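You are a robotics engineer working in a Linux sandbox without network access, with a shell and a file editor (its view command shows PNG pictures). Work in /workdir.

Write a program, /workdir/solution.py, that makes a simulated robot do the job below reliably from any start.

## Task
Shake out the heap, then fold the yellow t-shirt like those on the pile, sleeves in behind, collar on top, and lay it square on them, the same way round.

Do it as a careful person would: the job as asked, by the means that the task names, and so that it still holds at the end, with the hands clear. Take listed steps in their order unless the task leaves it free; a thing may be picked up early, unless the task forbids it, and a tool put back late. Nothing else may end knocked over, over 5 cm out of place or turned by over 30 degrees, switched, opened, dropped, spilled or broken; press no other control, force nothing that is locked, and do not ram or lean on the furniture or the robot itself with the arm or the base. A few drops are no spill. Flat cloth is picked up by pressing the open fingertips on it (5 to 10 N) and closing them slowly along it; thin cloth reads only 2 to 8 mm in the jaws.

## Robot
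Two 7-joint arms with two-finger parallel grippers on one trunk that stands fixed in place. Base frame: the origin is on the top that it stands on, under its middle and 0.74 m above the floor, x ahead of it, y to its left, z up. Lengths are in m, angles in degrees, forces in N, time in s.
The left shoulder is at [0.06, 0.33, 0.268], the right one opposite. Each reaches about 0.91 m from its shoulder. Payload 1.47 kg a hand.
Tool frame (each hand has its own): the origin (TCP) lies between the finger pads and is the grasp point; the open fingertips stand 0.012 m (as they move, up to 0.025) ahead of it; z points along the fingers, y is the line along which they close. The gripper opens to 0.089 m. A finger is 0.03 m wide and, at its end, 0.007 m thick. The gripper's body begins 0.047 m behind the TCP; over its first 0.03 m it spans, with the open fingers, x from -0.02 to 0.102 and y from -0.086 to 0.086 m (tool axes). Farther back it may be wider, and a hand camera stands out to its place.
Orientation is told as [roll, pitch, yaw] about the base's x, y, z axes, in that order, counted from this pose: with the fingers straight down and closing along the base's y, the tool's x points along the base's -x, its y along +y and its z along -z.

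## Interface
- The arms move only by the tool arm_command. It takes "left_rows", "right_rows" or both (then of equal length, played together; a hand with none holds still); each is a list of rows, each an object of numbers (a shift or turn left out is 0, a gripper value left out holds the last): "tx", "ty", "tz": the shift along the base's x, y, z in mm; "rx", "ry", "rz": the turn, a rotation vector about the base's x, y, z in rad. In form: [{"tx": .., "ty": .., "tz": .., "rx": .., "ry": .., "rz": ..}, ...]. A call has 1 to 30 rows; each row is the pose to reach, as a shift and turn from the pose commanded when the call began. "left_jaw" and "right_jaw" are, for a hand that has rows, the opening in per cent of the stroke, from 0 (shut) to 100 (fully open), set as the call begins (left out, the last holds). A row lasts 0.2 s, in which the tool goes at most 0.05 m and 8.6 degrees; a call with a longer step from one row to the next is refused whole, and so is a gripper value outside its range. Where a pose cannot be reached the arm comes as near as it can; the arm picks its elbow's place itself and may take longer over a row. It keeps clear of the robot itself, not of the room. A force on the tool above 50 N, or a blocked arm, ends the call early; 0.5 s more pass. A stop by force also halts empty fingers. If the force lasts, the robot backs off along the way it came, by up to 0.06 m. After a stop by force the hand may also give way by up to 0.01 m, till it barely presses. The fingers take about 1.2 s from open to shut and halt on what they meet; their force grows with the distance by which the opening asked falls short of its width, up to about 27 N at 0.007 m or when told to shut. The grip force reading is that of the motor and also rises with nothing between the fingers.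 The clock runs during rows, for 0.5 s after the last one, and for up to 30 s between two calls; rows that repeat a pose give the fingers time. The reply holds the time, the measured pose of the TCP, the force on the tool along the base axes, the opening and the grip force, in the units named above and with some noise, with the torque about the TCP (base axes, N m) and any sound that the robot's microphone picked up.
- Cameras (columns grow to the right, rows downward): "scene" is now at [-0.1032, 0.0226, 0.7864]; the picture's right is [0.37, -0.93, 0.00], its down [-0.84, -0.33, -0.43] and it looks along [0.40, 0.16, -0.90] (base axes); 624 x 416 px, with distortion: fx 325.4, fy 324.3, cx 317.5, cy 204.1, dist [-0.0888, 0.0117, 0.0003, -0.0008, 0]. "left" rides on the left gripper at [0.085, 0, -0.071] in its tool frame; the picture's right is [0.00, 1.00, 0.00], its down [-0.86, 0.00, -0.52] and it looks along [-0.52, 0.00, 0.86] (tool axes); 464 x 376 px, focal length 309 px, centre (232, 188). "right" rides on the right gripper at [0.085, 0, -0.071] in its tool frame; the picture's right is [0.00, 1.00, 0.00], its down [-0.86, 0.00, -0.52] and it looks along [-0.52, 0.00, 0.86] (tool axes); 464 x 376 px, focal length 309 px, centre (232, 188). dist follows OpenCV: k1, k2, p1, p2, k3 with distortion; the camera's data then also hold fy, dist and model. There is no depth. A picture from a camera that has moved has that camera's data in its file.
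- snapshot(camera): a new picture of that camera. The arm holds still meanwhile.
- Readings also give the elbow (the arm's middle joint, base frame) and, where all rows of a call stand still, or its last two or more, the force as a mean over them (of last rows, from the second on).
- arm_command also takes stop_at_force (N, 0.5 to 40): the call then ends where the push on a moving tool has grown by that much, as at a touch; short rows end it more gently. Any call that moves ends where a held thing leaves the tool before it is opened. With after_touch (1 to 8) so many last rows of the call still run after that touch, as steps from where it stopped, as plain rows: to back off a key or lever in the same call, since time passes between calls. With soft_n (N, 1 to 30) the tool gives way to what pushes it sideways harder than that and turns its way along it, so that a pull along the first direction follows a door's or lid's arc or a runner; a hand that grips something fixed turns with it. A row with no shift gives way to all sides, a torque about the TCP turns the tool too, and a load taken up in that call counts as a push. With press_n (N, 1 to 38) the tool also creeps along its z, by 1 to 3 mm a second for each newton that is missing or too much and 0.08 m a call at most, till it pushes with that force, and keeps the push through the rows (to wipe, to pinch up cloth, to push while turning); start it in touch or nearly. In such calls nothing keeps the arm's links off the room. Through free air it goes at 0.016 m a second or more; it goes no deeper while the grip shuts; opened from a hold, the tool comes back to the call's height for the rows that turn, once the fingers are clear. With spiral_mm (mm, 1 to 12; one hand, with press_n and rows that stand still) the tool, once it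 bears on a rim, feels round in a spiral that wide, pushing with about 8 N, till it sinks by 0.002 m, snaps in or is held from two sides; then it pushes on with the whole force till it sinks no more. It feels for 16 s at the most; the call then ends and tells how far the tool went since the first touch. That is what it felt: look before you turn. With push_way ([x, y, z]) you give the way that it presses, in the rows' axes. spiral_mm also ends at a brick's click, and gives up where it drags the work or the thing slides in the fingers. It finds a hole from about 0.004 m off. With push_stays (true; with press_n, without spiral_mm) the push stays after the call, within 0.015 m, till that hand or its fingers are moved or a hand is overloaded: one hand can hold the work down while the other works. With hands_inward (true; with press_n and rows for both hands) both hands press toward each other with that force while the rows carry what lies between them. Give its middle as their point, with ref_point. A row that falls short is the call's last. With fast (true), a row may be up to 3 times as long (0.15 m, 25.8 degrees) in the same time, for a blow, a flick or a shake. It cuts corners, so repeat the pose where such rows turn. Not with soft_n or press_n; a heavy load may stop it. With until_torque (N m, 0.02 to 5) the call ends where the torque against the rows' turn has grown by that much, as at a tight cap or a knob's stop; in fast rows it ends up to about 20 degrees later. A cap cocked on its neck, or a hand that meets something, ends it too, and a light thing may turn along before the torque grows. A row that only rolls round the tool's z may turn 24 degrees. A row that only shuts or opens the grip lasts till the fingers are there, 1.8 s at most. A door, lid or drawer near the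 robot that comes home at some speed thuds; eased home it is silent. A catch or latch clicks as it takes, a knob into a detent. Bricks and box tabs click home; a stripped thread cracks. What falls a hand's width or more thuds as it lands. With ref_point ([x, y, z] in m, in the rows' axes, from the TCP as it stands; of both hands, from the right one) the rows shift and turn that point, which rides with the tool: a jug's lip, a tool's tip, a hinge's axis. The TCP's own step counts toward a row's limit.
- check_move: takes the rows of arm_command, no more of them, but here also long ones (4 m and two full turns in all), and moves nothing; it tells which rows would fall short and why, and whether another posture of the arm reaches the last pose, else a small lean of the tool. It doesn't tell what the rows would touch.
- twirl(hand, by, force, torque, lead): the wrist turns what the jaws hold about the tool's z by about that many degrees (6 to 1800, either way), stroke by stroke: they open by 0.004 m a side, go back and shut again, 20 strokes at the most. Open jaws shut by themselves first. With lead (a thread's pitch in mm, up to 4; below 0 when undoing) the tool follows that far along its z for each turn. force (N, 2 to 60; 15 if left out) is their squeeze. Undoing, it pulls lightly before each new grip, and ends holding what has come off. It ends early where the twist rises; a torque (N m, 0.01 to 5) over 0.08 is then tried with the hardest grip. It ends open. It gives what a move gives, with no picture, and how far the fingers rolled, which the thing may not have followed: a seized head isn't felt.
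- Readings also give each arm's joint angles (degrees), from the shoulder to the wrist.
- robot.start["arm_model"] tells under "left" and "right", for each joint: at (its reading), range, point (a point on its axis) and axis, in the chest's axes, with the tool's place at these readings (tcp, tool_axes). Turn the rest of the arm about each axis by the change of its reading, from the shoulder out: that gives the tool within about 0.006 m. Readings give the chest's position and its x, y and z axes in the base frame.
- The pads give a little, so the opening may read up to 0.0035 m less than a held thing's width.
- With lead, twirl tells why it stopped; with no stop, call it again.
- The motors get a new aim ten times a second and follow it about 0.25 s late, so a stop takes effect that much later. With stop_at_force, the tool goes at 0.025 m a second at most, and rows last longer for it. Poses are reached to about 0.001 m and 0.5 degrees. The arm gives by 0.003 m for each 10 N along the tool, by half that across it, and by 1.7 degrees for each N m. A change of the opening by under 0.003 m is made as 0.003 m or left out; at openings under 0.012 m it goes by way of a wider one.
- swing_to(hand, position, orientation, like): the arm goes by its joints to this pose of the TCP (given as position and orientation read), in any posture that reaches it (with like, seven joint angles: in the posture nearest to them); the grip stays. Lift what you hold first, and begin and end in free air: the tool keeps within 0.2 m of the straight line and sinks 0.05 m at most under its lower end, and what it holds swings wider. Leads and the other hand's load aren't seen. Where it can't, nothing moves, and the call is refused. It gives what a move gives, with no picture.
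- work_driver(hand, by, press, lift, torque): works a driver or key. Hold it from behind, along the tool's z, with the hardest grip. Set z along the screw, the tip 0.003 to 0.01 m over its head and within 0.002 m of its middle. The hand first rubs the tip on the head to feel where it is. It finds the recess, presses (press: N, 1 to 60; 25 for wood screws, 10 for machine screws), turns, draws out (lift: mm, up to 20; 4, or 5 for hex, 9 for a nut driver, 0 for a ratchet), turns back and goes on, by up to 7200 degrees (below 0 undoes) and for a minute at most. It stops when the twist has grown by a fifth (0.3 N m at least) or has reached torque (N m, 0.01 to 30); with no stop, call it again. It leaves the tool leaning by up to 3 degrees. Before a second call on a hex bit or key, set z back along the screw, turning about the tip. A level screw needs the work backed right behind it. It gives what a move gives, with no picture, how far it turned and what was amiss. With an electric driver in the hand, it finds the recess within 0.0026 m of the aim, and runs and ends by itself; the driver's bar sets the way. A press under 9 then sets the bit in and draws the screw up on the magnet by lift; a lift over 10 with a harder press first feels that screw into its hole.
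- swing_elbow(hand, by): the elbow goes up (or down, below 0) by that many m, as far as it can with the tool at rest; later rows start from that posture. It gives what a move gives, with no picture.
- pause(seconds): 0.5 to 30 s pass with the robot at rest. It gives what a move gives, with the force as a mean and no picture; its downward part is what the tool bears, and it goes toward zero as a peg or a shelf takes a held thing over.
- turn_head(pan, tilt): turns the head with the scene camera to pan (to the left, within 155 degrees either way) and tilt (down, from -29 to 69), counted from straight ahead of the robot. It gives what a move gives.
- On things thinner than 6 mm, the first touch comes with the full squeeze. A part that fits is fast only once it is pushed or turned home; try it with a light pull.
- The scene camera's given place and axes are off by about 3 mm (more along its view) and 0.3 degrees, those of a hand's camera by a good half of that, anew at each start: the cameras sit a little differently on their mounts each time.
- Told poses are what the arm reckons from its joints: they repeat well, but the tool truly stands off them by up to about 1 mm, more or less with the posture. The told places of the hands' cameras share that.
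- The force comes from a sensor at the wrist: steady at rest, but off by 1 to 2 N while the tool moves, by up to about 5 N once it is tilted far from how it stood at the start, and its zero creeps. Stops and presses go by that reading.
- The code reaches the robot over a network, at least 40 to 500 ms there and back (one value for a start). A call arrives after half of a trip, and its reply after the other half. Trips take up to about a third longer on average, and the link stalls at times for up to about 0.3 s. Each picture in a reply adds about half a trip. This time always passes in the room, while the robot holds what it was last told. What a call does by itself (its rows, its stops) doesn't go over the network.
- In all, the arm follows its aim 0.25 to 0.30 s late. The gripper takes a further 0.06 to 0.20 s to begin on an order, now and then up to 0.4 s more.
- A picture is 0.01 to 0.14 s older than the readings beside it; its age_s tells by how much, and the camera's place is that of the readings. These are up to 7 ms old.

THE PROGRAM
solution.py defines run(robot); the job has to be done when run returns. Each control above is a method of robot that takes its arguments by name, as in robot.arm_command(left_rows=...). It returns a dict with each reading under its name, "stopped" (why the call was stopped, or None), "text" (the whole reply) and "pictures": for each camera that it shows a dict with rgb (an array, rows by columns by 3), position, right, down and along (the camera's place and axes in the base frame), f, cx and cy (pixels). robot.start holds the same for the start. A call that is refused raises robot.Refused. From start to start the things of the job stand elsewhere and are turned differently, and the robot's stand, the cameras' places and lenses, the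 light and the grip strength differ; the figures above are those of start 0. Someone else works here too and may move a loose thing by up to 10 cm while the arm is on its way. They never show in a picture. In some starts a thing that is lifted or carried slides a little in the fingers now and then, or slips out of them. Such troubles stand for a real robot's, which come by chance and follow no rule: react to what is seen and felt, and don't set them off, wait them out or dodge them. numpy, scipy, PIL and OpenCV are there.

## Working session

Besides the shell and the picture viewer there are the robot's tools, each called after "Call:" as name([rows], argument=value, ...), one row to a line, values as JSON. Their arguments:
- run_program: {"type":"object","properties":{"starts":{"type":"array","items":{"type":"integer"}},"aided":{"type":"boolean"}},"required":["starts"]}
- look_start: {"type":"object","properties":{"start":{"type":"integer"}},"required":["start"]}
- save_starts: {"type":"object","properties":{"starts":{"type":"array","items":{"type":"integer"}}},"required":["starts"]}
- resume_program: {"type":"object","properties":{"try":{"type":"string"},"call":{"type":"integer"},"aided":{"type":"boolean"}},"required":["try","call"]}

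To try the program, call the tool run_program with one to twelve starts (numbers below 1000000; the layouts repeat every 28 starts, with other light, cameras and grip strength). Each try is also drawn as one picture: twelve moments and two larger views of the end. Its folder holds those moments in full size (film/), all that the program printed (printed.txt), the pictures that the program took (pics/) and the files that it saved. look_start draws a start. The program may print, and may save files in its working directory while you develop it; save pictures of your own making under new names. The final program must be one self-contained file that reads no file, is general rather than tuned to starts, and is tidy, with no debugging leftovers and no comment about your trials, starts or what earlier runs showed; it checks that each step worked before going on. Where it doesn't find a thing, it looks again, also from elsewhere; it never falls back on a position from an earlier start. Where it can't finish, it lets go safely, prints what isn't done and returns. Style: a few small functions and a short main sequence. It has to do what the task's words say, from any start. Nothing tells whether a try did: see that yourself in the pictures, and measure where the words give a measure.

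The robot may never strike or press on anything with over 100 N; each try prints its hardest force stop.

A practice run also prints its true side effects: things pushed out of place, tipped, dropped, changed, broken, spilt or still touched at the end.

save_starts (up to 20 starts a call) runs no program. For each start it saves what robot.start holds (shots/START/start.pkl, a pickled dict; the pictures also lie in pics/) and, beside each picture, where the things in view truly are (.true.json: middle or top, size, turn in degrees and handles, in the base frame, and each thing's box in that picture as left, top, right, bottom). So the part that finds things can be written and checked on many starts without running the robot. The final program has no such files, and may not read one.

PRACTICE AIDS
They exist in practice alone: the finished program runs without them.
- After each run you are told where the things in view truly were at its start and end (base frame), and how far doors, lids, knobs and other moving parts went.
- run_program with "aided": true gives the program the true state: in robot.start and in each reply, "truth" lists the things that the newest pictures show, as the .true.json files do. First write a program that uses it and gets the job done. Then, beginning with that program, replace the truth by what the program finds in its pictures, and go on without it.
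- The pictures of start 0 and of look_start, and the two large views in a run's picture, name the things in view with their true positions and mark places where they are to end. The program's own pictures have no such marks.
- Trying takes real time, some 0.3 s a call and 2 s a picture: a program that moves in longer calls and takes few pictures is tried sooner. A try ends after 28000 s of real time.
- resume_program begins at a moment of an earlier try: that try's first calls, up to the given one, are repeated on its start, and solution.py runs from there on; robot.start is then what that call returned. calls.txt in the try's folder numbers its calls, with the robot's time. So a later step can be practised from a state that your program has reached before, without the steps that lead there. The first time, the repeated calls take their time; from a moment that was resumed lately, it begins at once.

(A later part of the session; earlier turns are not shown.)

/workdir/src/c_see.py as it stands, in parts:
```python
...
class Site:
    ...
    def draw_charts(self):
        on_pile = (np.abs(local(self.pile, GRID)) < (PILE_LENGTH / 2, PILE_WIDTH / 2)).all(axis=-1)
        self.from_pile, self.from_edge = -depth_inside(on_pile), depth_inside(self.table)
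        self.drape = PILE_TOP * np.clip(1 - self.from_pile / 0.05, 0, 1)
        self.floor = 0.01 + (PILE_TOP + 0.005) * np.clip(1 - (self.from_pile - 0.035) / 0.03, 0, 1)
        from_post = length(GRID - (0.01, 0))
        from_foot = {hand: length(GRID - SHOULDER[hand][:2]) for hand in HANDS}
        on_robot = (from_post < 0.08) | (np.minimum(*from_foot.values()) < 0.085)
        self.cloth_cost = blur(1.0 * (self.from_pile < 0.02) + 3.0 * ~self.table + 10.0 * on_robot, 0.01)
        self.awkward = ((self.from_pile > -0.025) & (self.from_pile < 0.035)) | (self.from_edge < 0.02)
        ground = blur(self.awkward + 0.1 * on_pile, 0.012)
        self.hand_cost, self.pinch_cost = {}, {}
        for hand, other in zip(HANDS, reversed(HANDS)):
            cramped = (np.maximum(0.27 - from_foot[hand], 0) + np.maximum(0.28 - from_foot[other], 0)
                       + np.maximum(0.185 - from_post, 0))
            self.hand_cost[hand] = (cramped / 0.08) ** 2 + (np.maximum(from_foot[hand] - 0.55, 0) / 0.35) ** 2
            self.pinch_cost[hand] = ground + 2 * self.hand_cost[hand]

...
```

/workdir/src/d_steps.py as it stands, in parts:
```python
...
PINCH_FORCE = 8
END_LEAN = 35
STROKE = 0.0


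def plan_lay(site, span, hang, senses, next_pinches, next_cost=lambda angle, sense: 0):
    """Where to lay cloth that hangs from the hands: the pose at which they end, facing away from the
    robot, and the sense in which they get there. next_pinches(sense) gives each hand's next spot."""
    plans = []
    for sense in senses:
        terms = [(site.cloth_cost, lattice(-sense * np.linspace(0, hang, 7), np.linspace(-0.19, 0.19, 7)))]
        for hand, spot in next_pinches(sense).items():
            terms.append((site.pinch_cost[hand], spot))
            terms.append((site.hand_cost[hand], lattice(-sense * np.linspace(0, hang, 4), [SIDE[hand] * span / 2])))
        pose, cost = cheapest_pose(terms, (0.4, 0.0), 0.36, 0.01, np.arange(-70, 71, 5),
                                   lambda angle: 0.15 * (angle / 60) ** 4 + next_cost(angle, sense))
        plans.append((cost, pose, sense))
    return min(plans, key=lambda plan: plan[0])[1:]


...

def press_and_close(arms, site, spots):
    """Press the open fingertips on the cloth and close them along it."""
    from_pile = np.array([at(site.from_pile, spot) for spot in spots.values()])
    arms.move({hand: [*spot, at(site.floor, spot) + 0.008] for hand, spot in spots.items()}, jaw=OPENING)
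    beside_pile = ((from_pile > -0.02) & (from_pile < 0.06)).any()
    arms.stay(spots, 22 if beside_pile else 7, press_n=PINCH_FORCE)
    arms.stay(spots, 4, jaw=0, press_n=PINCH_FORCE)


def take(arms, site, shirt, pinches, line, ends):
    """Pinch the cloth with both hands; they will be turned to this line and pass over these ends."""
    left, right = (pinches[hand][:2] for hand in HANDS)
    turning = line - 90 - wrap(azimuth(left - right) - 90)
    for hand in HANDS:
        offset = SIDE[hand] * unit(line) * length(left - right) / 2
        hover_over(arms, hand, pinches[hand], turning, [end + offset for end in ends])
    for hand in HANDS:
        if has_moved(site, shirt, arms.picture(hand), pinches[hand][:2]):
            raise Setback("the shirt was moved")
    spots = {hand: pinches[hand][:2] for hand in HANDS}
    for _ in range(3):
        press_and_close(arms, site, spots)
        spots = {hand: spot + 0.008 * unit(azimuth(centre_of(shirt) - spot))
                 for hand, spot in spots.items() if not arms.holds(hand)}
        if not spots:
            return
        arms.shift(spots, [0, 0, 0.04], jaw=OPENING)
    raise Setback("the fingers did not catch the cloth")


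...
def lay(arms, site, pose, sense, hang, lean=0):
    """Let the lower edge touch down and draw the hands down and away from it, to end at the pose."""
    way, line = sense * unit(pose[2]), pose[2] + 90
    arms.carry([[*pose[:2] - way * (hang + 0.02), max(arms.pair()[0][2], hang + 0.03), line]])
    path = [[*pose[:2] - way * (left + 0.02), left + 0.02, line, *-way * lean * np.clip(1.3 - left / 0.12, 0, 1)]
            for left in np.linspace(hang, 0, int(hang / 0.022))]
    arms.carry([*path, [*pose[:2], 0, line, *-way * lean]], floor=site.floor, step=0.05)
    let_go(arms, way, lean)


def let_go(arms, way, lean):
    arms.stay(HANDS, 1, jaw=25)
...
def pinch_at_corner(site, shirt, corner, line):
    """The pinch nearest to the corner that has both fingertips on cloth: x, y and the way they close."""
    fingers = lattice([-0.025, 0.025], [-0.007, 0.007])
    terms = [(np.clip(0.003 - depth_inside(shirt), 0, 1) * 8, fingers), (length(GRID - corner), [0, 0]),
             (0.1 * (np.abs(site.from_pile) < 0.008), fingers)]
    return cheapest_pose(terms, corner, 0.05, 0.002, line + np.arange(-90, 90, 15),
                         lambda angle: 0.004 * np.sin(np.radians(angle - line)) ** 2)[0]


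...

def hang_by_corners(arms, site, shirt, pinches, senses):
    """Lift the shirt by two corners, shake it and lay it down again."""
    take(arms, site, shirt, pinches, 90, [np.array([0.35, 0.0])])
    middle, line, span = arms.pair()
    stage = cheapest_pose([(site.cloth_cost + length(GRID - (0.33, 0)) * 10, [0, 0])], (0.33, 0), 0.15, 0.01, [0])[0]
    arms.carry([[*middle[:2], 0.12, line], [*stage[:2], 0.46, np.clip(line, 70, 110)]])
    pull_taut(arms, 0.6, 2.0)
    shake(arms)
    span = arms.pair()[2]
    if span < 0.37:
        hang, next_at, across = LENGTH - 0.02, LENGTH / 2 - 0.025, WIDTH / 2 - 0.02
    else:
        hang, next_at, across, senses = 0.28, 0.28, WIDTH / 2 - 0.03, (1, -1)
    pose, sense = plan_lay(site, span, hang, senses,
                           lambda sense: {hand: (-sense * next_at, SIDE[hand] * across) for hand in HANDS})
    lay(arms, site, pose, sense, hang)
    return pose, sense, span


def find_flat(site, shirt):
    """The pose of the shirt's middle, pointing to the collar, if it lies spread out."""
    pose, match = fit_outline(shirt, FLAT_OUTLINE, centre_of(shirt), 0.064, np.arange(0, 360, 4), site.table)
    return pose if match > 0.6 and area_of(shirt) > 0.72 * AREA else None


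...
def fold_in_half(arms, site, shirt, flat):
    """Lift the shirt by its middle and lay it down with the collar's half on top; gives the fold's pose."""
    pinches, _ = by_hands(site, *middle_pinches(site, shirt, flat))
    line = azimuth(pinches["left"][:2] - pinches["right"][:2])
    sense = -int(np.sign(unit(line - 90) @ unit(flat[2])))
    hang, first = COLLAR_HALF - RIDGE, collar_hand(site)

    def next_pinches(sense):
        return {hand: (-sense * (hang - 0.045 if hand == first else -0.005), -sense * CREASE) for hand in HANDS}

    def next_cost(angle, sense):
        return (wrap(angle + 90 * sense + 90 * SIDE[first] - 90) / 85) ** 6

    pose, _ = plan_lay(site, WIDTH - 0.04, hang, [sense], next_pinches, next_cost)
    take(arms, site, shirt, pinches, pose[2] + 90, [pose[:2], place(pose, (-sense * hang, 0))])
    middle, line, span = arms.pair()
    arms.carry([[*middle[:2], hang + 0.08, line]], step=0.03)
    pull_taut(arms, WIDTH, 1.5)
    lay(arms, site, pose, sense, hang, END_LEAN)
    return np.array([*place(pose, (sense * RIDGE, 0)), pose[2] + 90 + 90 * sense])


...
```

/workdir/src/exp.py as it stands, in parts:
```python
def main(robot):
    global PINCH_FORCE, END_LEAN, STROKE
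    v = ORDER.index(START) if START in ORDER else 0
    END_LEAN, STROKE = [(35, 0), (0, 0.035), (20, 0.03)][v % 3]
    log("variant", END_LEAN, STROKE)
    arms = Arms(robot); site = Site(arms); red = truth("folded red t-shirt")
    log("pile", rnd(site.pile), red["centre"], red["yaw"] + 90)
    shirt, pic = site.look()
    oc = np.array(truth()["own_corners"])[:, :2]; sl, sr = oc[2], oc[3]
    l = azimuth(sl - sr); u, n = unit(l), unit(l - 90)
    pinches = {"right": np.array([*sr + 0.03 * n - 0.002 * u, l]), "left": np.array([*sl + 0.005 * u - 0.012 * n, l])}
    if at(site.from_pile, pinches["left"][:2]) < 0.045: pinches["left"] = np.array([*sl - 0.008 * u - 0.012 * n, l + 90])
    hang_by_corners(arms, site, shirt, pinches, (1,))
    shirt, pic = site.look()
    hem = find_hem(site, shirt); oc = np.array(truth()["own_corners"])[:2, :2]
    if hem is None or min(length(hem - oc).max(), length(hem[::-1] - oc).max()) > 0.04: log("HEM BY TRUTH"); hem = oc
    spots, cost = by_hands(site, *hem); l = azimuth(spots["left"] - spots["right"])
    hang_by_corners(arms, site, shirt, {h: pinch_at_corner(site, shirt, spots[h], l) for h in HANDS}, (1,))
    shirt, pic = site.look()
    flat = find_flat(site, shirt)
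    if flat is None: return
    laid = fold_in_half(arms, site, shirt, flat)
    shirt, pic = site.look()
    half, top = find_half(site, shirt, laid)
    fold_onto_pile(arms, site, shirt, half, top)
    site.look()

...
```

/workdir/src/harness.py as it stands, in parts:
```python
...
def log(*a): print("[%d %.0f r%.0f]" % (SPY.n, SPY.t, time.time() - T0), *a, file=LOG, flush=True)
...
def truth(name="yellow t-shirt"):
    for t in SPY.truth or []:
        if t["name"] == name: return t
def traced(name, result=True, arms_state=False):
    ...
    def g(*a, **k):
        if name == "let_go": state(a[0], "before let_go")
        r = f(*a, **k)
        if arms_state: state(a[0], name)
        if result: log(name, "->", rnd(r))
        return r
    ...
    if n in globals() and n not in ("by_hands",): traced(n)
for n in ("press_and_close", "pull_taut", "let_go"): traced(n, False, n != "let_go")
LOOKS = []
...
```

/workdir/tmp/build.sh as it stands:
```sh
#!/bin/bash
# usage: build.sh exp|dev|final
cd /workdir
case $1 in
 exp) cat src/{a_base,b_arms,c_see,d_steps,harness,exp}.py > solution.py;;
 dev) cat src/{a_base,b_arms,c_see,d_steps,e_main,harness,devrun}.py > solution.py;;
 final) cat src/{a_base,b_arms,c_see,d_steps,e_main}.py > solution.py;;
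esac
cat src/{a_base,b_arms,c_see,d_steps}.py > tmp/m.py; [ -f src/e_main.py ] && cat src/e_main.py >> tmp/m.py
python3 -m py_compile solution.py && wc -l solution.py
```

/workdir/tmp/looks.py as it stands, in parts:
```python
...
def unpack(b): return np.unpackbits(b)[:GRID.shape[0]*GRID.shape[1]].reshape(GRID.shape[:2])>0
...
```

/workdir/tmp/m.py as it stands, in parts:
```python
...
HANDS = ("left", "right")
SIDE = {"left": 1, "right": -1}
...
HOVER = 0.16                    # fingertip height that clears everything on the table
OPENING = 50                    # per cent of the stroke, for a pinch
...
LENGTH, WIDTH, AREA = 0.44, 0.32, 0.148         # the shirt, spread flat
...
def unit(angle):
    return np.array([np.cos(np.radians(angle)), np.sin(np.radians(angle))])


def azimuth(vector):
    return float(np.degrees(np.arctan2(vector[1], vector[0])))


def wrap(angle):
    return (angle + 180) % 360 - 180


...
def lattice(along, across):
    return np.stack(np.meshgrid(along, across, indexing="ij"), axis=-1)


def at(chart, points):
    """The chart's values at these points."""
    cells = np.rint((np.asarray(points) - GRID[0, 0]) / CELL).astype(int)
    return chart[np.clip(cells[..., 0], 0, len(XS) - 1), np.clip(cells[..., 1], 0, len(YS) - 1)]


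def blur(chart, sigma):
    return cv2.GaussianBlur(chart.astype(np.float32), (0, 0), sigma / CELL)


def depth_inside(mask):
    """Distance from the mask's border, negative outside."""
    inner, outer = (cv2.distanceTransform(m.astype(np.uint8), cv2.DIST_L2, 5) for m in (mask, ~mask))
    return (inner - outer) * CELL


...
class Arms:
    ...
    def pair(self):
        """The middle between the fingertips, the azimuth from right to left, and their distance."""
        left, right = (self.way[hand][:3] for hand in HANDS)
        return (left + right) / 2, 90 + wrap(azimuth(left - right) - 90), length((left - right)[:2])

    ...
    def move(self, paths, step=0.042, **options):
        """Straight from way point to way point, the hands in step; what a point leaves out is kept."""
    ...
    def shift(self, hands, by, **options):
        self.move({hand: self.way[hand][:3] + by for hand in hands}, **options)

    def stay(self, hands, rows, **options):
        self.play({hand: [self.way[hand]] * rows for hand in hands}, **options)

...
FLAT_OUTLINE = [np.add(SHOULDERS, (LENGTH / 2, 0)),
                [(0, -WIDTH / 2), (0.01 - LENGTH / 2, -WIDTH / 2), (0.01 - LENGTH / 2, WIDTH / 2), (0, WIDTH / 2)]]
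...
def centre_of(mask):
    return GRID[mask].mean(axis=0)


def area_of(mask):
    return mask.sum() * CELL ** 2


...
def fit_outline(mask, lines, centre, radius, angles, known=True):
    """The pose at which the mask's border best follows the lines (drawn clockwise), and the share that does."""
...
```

View /workdir/tmp/a.png

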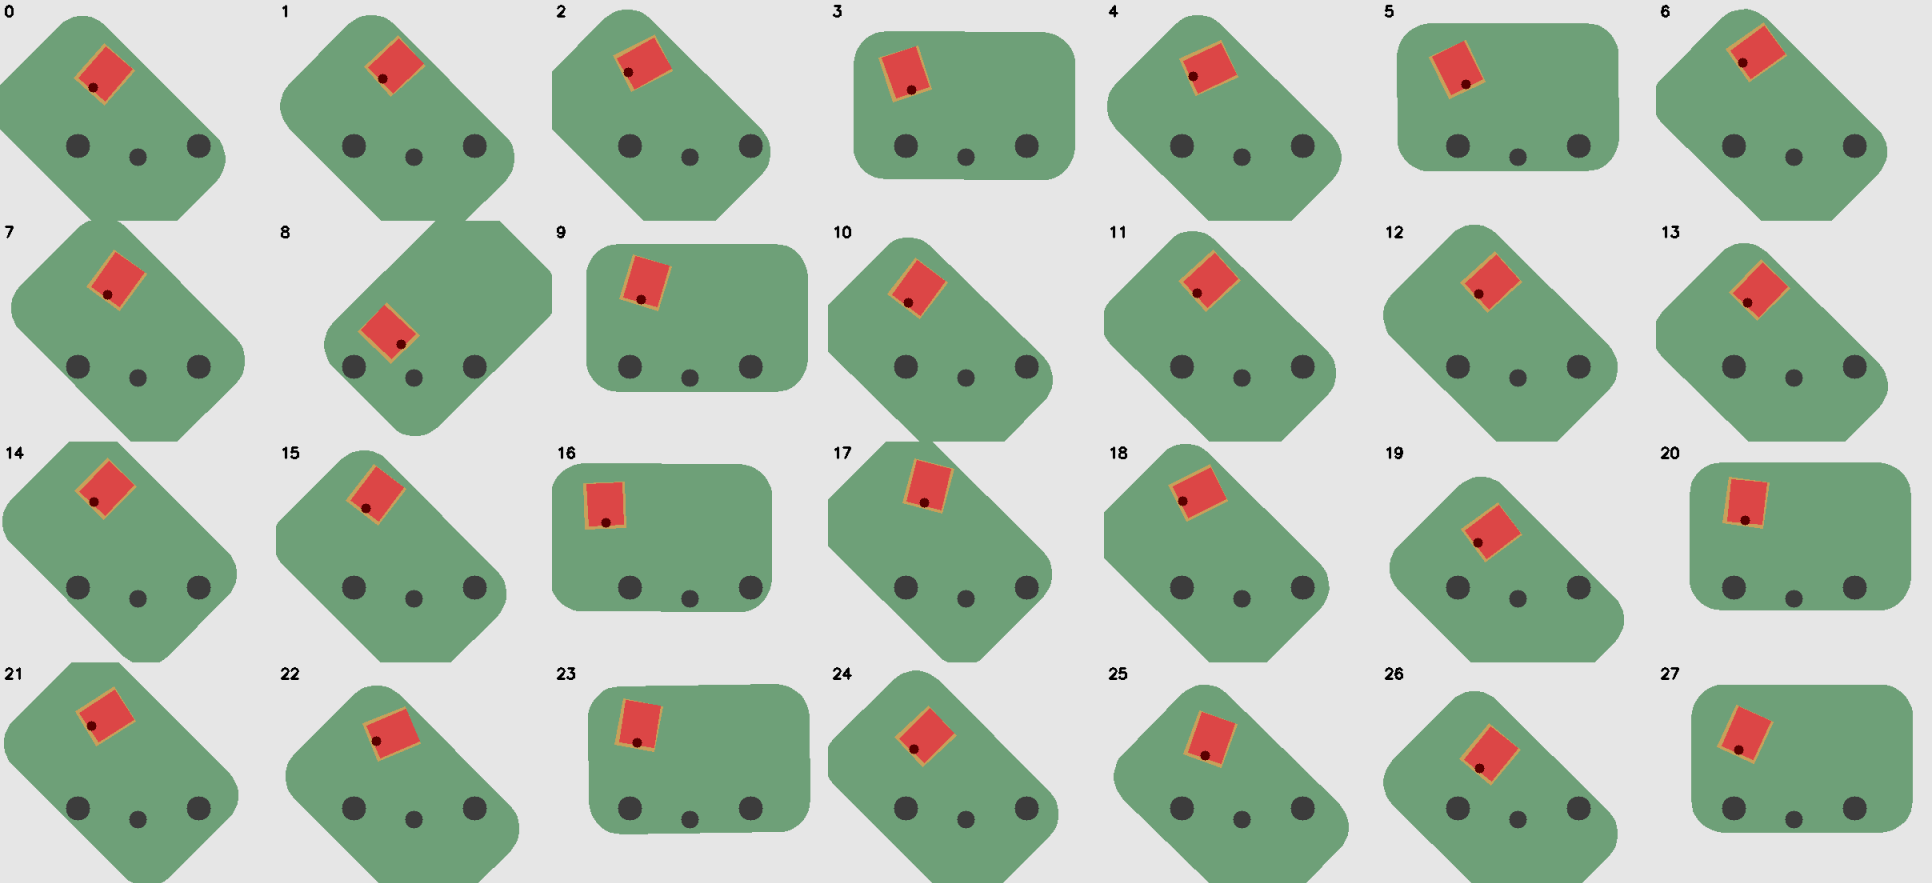

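View /workdir/runs/012_start17/film.png

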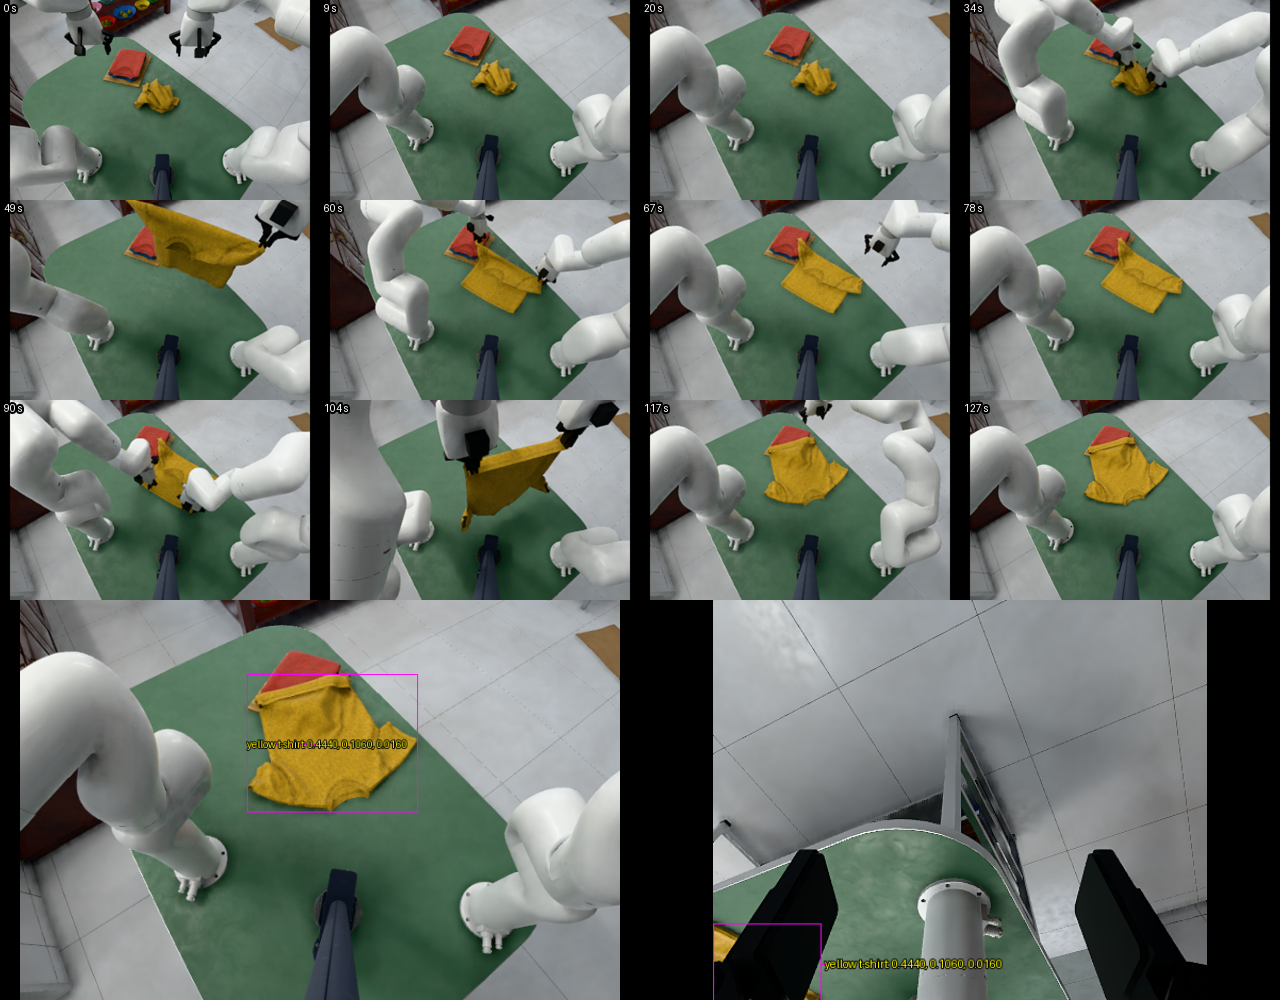

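```bash
cd /workdir; ls runs/012_start17 runs/012_start17/film runs/012_start17/pics; cat runs/012_start17/calls.txt | cut -c1-120 | sed -n 36,62p; grep "press_and\|let_go" runs/012_start17/log.txt | cut -c1-330
```

```text
runs/012_start17:
calls.txt
film
film.png
log.txt
looks.pkl
pics
printed.txt
solution.py

runs/012_start17/film:
00_0s.png
01_9s.png
02_20s.png
03_34s.png
04_49s.png
05_60s.png
06_67s.png
07_78s.png
08_90s.png
09_104s.png
10_117s.png
11_127s.png

runs/012_start17/pics:
000_left.json
000_left.png
000_right.json
000_right.png
000_scene.json
000_scene.png
005_scene.json
005_scene.png
007_left.json
007_left.png
009_scene.json
009_scene.png
011_left.json
011_left.png
019_left.json
019_left.png
020_right.json
020_right.png
042_scene.json
042_scene.png
044_left.json
044_left.png
052_left.json
052_left.png
053_right.json
053_right.png
074_scene.json
074_scene.png
076_left.json
076_left.png
36 77.5 s swing_to
37 82.5 s swing_to
38 82.6 s check_move
39 85.0 s swing_to
40 85.1 s check_move
41 85.3 s snapshot
42 85.5 s snapshot
43 87.0 s arm_command
44 89.9 s arm_command
45 93.2 s arm_command
46 96.3 s arm_command
47 97.5 s arm_command
48 98.4 s arm_command
49 101.3 s arm_command
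50 103.8 s arm_command
51 108.6 s arm_command
52 109.9 s arm_command
53 111.2 s arm_command
54 112.5 s arm_command
55 114.1 s arm_command
56 116.9 s swing_to
57 120.4 s swing_to
58 120.5 s snapshot
59 123.4 s swing_to
60 123.6 s snapshot
61 126.6 s swing_to
[20 40 r140] press_and_close l [0.467, 0.099, 0.005, -40.1, 0.024, -0.282] gap=0.0036 gf=22 F=[-1.1, 0.0, 8.2] q=[20, 20, 10, 129, -6, 32, -7] | r [0.38, -0.071, 0.007, -40.201, 0.44, 0.676] gap=0.0040 gf=6 F=[1.1, 1.5, 7.6] q=[36, 11, 3, 142, -1, 26, 80] |
[26 59 r272] before let_go l [0.597, 0.157, 0.065, -38.046, 0.0, 0.0] gap=0.0036 gf=23 F=[-0.9, -1.2, -0.2] q=[16, 27, 2, 105, -1, 48, -20] | r [0.423, -0.217, 0.01, -38.046, 0.0, 0.0] gap=0.0040 gf=6 F=[0.2, 1.2, 0.1] q=[18, 6, -1, 148, 1, 26, 55] |
[45 93 r362] press_and_close l [0.337, 0.171, 0.004, -23.3, -0.04, -0.092] gap=0.0036 gf=28 F=[-3.0, -0.9, 12.0] q=[-30, -4, 61, 160, 9, 22, 0] | r [0.238, -0.06, 0.004, -22.698, 0.562, 0.307] gap=0.0036 gf=28 F=[1.5, 3.9, 5.2] q=[-12, -4, 71, 159, 10, 22, 72] |
[51 109 r455] before let_go l [0.507, 0.289, 0.065, 29.333, 0.0, 0.0] gap=0.0036 gf=28 F=[0.9, -2.4, -0.4] q=[-106, -25, 110, 130, 33, 46, 11] | r [0.633, 0.071, 0.065, 29.934, 0.0, 0.0] gap=0.0036 gf=28 F=[-1.7, 2.7, -0.2] q=[27, 54, 15, 60, -14, 64, 11] |
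```

```bash
cd /workdir; cat > tmp/t_flat.py <<'EOF'
import sys,glob,pickle,time; sys.path.insert(0,'/workdir/tmp')
from looks import *
def samples(pat):
    for d in sorted(glob.glob('/workdir/runs/'+pat)):
        try: Ls=pickle.load(open(d+'/looks.pkl','rb'))
        except Exception: continue
        for i,L in enumerate(Ls): yield d.split('/')[-1]+':%d'%i,L
def ty(L): return [t for t in L['truth'] if t['name']=='yellow t-shirt'][0]
if __name__=='__main__':
  for n,L in samples('012*'):
    sh=unpack(L['shirt']); tb=unpack(L['table']); t=ty(L); oc=np.array(t['own_corners'])[:,:2]
    if area_of(sh)<0.3*AREA: continue
    res=[]
    t0=time.time()
    for sa in (0.84,0.91,0.98):
      for sc in (0.86,0.96):
        lines=[np.array(l)*(sa,sc) for l in FLAT_OUTLINE]
        p,m_=fit_outline(sh,lines,centre_of(sh),0.064,np.arange(0,360,6),tb); res.append((round(m_,2),sa,sc,round(wrap(p[2]-azimuth(np.array(t['neck'][:2])-oc[:2].mean(0))))))
    print(n,t['lies_open'],sorted(res)[::-1][:3],round(time.time()-t0,1))
EOF
python3 tmp/t_flat.py
```

```text
012_start0:1 0.55 [(0.5, 0.91, 0.86, -16), (0.49, 0.84, 0.86, -16), (0.48, 0.98, 0.86, -15)] 1.1
012_start0:2 0.78 [(0.68, 0.84, 0.96, -1), (0.64, 0.91, 0.96, 2), (0.59, 0.84, 0.86, 1)] 1.1
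012_start1:1 0.61 [(0.65, 0.91, 0.86, -100), (0.62, 0.84, 0.86, -101), (0.57, 0.98, 0.86, -102)] 1.1
012_start1:2 0.74 [(0.71, 0.84, 0.96, -9), (0.64, 0.84, 0.86, -10), (0.61, 0.91, 0.96, -10)] 1.3
012_start17:1 0.64 [(0.63, 0.91, 0.86, -105), (0.59, 0.84, 0.86, -108), (0.56, 0.98, 0.86, -109)] 1.3
012_start17:2 0.82 [(0.78, 0.84, 0.96, 0), (0.72, 0.91, 0.96, 2), (0.65, 0.84, 0.86, 1)] 1.3
012_start19:1 0.58 [(0.51, 0.84, 0.86, 14), (0.5, 0.91, 0.86, 14), (0.48, 0.98, 0.86, 13)] 1.0
012_start19:2 0.73 [(0.6, 0.98, 0.86, -2), (0.54, 0.91, 0.86, -7), (0.53, 0.91, 0.96, -11)] 1.2
012_start2:1 0.6 [(0.59, 0.84, 0.86, -111), (0.55, 0.91, 0.86, -116), (0.53, 0.98, 0.86, -117)] 1.1
012_start2:2 0.76 [(0.72, 0.84, 0.96, 0), (0.68, 0.84, 0.86, 2), (0.64, 0.91, 0.86, 0)] 1.1
012_start26:1 0.58 [(0.56, 0.84, 0.86, 102), (0.51, 0.98, 0.96, 12), (0.51, 0.91, 0.96, 10)] 1.2
012_start26:2 0.8 [(0.6, 0.91, 0.96, -8), (0.57, 0.98, 0.86, 0), (0.56, 0.98, 0.96, -4)] 1.2
```

```bash
cd /workdir; python3 - <<'EOF'
import re
s=open('src/d_steps.py').read()
s=s.replace("STROKE = 0.0\n","STROKE = 0.0\nINSET = 0.001\nCORNER_OPENING = 35\nSMOOTH = True\n")
s=s.replace("""            terms.append((site.pinch_cost[hand], spot))
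""","""            terms.append((site.pinch_cost[hand], spot))
            terms.append((site.off_table, (0.01 * sense, SIDE[hand] * (span / 2 + 0.035))))
""")
s=s.replace("def press_and_close(arms, site, spots):","def press_and_close(arms, site, spots, opening):").replace("for hand, spot in spots.items()}, jaw=OPENING)","for hand, spot in spots.items()}, jaw=opening)")
s=s.replace("def take(arms, site, shirt, pinches, line, ends):","def take(arms, site, shirt, pinches, line, ends, opening=OPENING):").replace("press_and_close(arms, site, spots)\n","press_and_close(arms, site, spots, opening)\n").replace("arms.shift(spots, [0, 0, 0.04], jaw=OPENING)","arms.shift(spots, [0, 0, 0.04], jaw=opening)")
s=s.replace("""    fingers = lattice([-0.025, 0.025], [-0.007, 0.007])
    terms = [(np.clip(0.003 - depth_inside(shirt), 0, 1) * 8, fingers),""","""    fingers = lattice(np.array([-1, 1]) * (CORNER_OPENING * 0.00045 + 0.004), [0])
    terms = [(np.clip(INSET + 0.002 - depth_inside(shirt), 0, 1) * 8, fingers),""")
s=s.replace("0.004 * np.sin(np.radians(angle - line)) ** 2","0.03 * np.sin(np.radians(angle - line)) ** 2").replace("line + np.arange(-90, 90, 15)","line + np.arange(-90, 90, 10)")
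s=s.replace("def hang_by_corners(arms, site, shirt, pinches, senses):","def hang_by_corners(arms, site, shirt, pinches, senses, opening):").replace("take(arms, site, shirt, pinches, 90, [np.array([0.35, 0.0])])","take(arms, site, shirt, pinches, 90, [np.array([0.35, 0.0])], opening)")
s=s.replace("""    let_go(arms, way, lean)


def let_go""","""

def smooth_and_let_go(arms, site):
    \"\"\"Set the fingertips down and open them along the cloth, which undoes the pinches.\"\"\"
    beside_pile = any(at(site.floor, arms.way[hand][:2]) > 0.015 and at(site.from_pile, arms.way[hand][:2]) > -0.02
                      for hand in HANDS)
    arms.stay(HANDS, 24 if beside_pile else 8, press_n=4)
    outward = np.array([*unit(arms.pair()[1]) * 0.025, 0])
    arms.move({hand: arms.way[hand][:3] + SIDE[hand] * outward for hand in HANDS}, step=0.005, jaw=60, press_n=4)
    arms.move({hand: [*arms.way[hand][:2], HOVER, arms.way[hand][3], 0, 0] for hand in HANDS})


def let_go""")
s=s.replace("""    lay(arms, site, pose, sense, hang)
    return""","""    lay(arms, site, pose, sense, hang)
    smooth_and_let_go(arms, site) if SMOOTH else let_go(arms, sense * unit(pose[2]), 0)
    return""")
s=s.replace("""    lay(arms, site, pose, sense, hang, END_LEAN)
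""","""    lay(arms, site, pose, sense, hang, END_LEAN)
    let_go(arms, sense * unit(pose[2]), END_LEAN)
""")
s=s.replace("""    pose, match = fit_outline(shirt, FLAT_OUTLINE, centre_of(shirt), 0.064, np.arange(0, 360, 4), site.table)
    return pose if match > 0.6 and area_of(shirt) > 0.72 * AREA else None""","""    fits = [fit_outline(shirt, [np.multiply(line, (scale, 0.96)) for line in FLAT_OUTLINE], centre_of(shirt), 0.064,
                        np.arange(0, 360, 6), site.table) for scale in (0.85, 0.92, 0.99)]
    pose, match = max(fits, key=lambda fit: fit[1])
    return pose if match > 0.55 and area_of(shirt) > 0.68 * AREA else None""")
open('src/d_steps.py','w').write(s)
s=open('src/c_see.py').read()
s=s.replace("        self.cloth_cost = blur(1.0 * (self.from_pile < 0.02) + 3.0 * ~self.table + 10.0 * on_robot, 0.01)","        self.off_table = blur(~self.table, 0.01)\n        self.cloth_cost = blur(1.0 * (self.from_pile < 0.02) + 10.0 * on_robot, 0.01) + 3 * self.off_table")
open('src/c_see.py','w').write(s)
s=open('src/exp.py').read()
s=s.replace("global PINCH_FORCE, END_LEAN, STROKE","global PINCH_FORCE, END_LEAN, STROKE, INSET, CORNER_OPENING, SMOOTH")
s=s.replace("""    log("variant", END_LEAN, STROKE)""","""    INSET, CORNER_OPENING, SMOOTH = [(0.001, 35, True), (0.001, 50, True), (0.005, 35, False), (-0.003, 35, True)][v % 4]
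    log("variant", END_LEAN, STROKE, INSET, CORNER_OPENING, SMOOTH)""")
s=s.replace("hang_by_corners(arms, site, shirt, pinches, (1,))","hang_by_corners(arms, site, shirt, pinches, (1,), 50)").replace("for h in HANDS}, (1,))","for h in HANDS}, (1,), CORNER_OPENING)")
s=s.replace("    if flat is None: return\n","""    t = truth(); hem = np.array(t["own_corners"])[:2, :2].mean(0); neck = np.array(t["neck"][:2])
    if flat is None or abs(wrap(flat[2] - azimuth(neck - hem))) > 20:
        log("FLAT BY TRUTH"); flat = np.array([*(hem + neck) / 2, azimuth(neck - hem)])
""")
open('src/exp.py','w').write(s)
s=open('src/harness.py').read()
s=s.replace('''        if name == "let_go": state''','''        if name.endswith("let_go"): state''').replace('''("press_and_close", "pull_taut", "let_go"): traced(n, False, n != "let_go")''','''("press_and_close", "pull_taut", "let_go", "smooth_and_let_go"): traced(n, False, not n.endswith("let_go"))''')
open('src/harness.py','w').write(s)
EOF
tmp/build.sh exp; python3 tmp/fake.py 1; tail -12 /tmp/log.txt | cut -c1-200; python3 tmp/t_plan.py
```

```text
801 solution.py
aborted Setback('the shirt is not where it was laid')
  File "/workdir/solution.py", line 654, in fold_in_half
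    pinches, _ = by_hands(site, *middle_pinches(site, shirt, flat))
                                 ~~~~~~~~~~~~~~^^^^^^^^^^^^^^^^^^^
  File "/workdir/solution.py", line 743, in g
    r = f(*a, **k)
  File "/workdir/solution.py", line 642, in middle_pinches
    hem = extent(shirt, flat, 0, side * 0.11 - 0.01, side * 0.11 + 0.01)[0]
          ~~~~~~^^^^^^^^^^^^^^^^^^^^^^^^^^^^^^^^^^^^^^^^^^^^^^^^^^^^^^^^
  File "/workdir/solution.py", line 623, in extent
    raise Setback("the shirt is not where it was laid")
<run_path>.Setback: the shirt is not where it was laid
```

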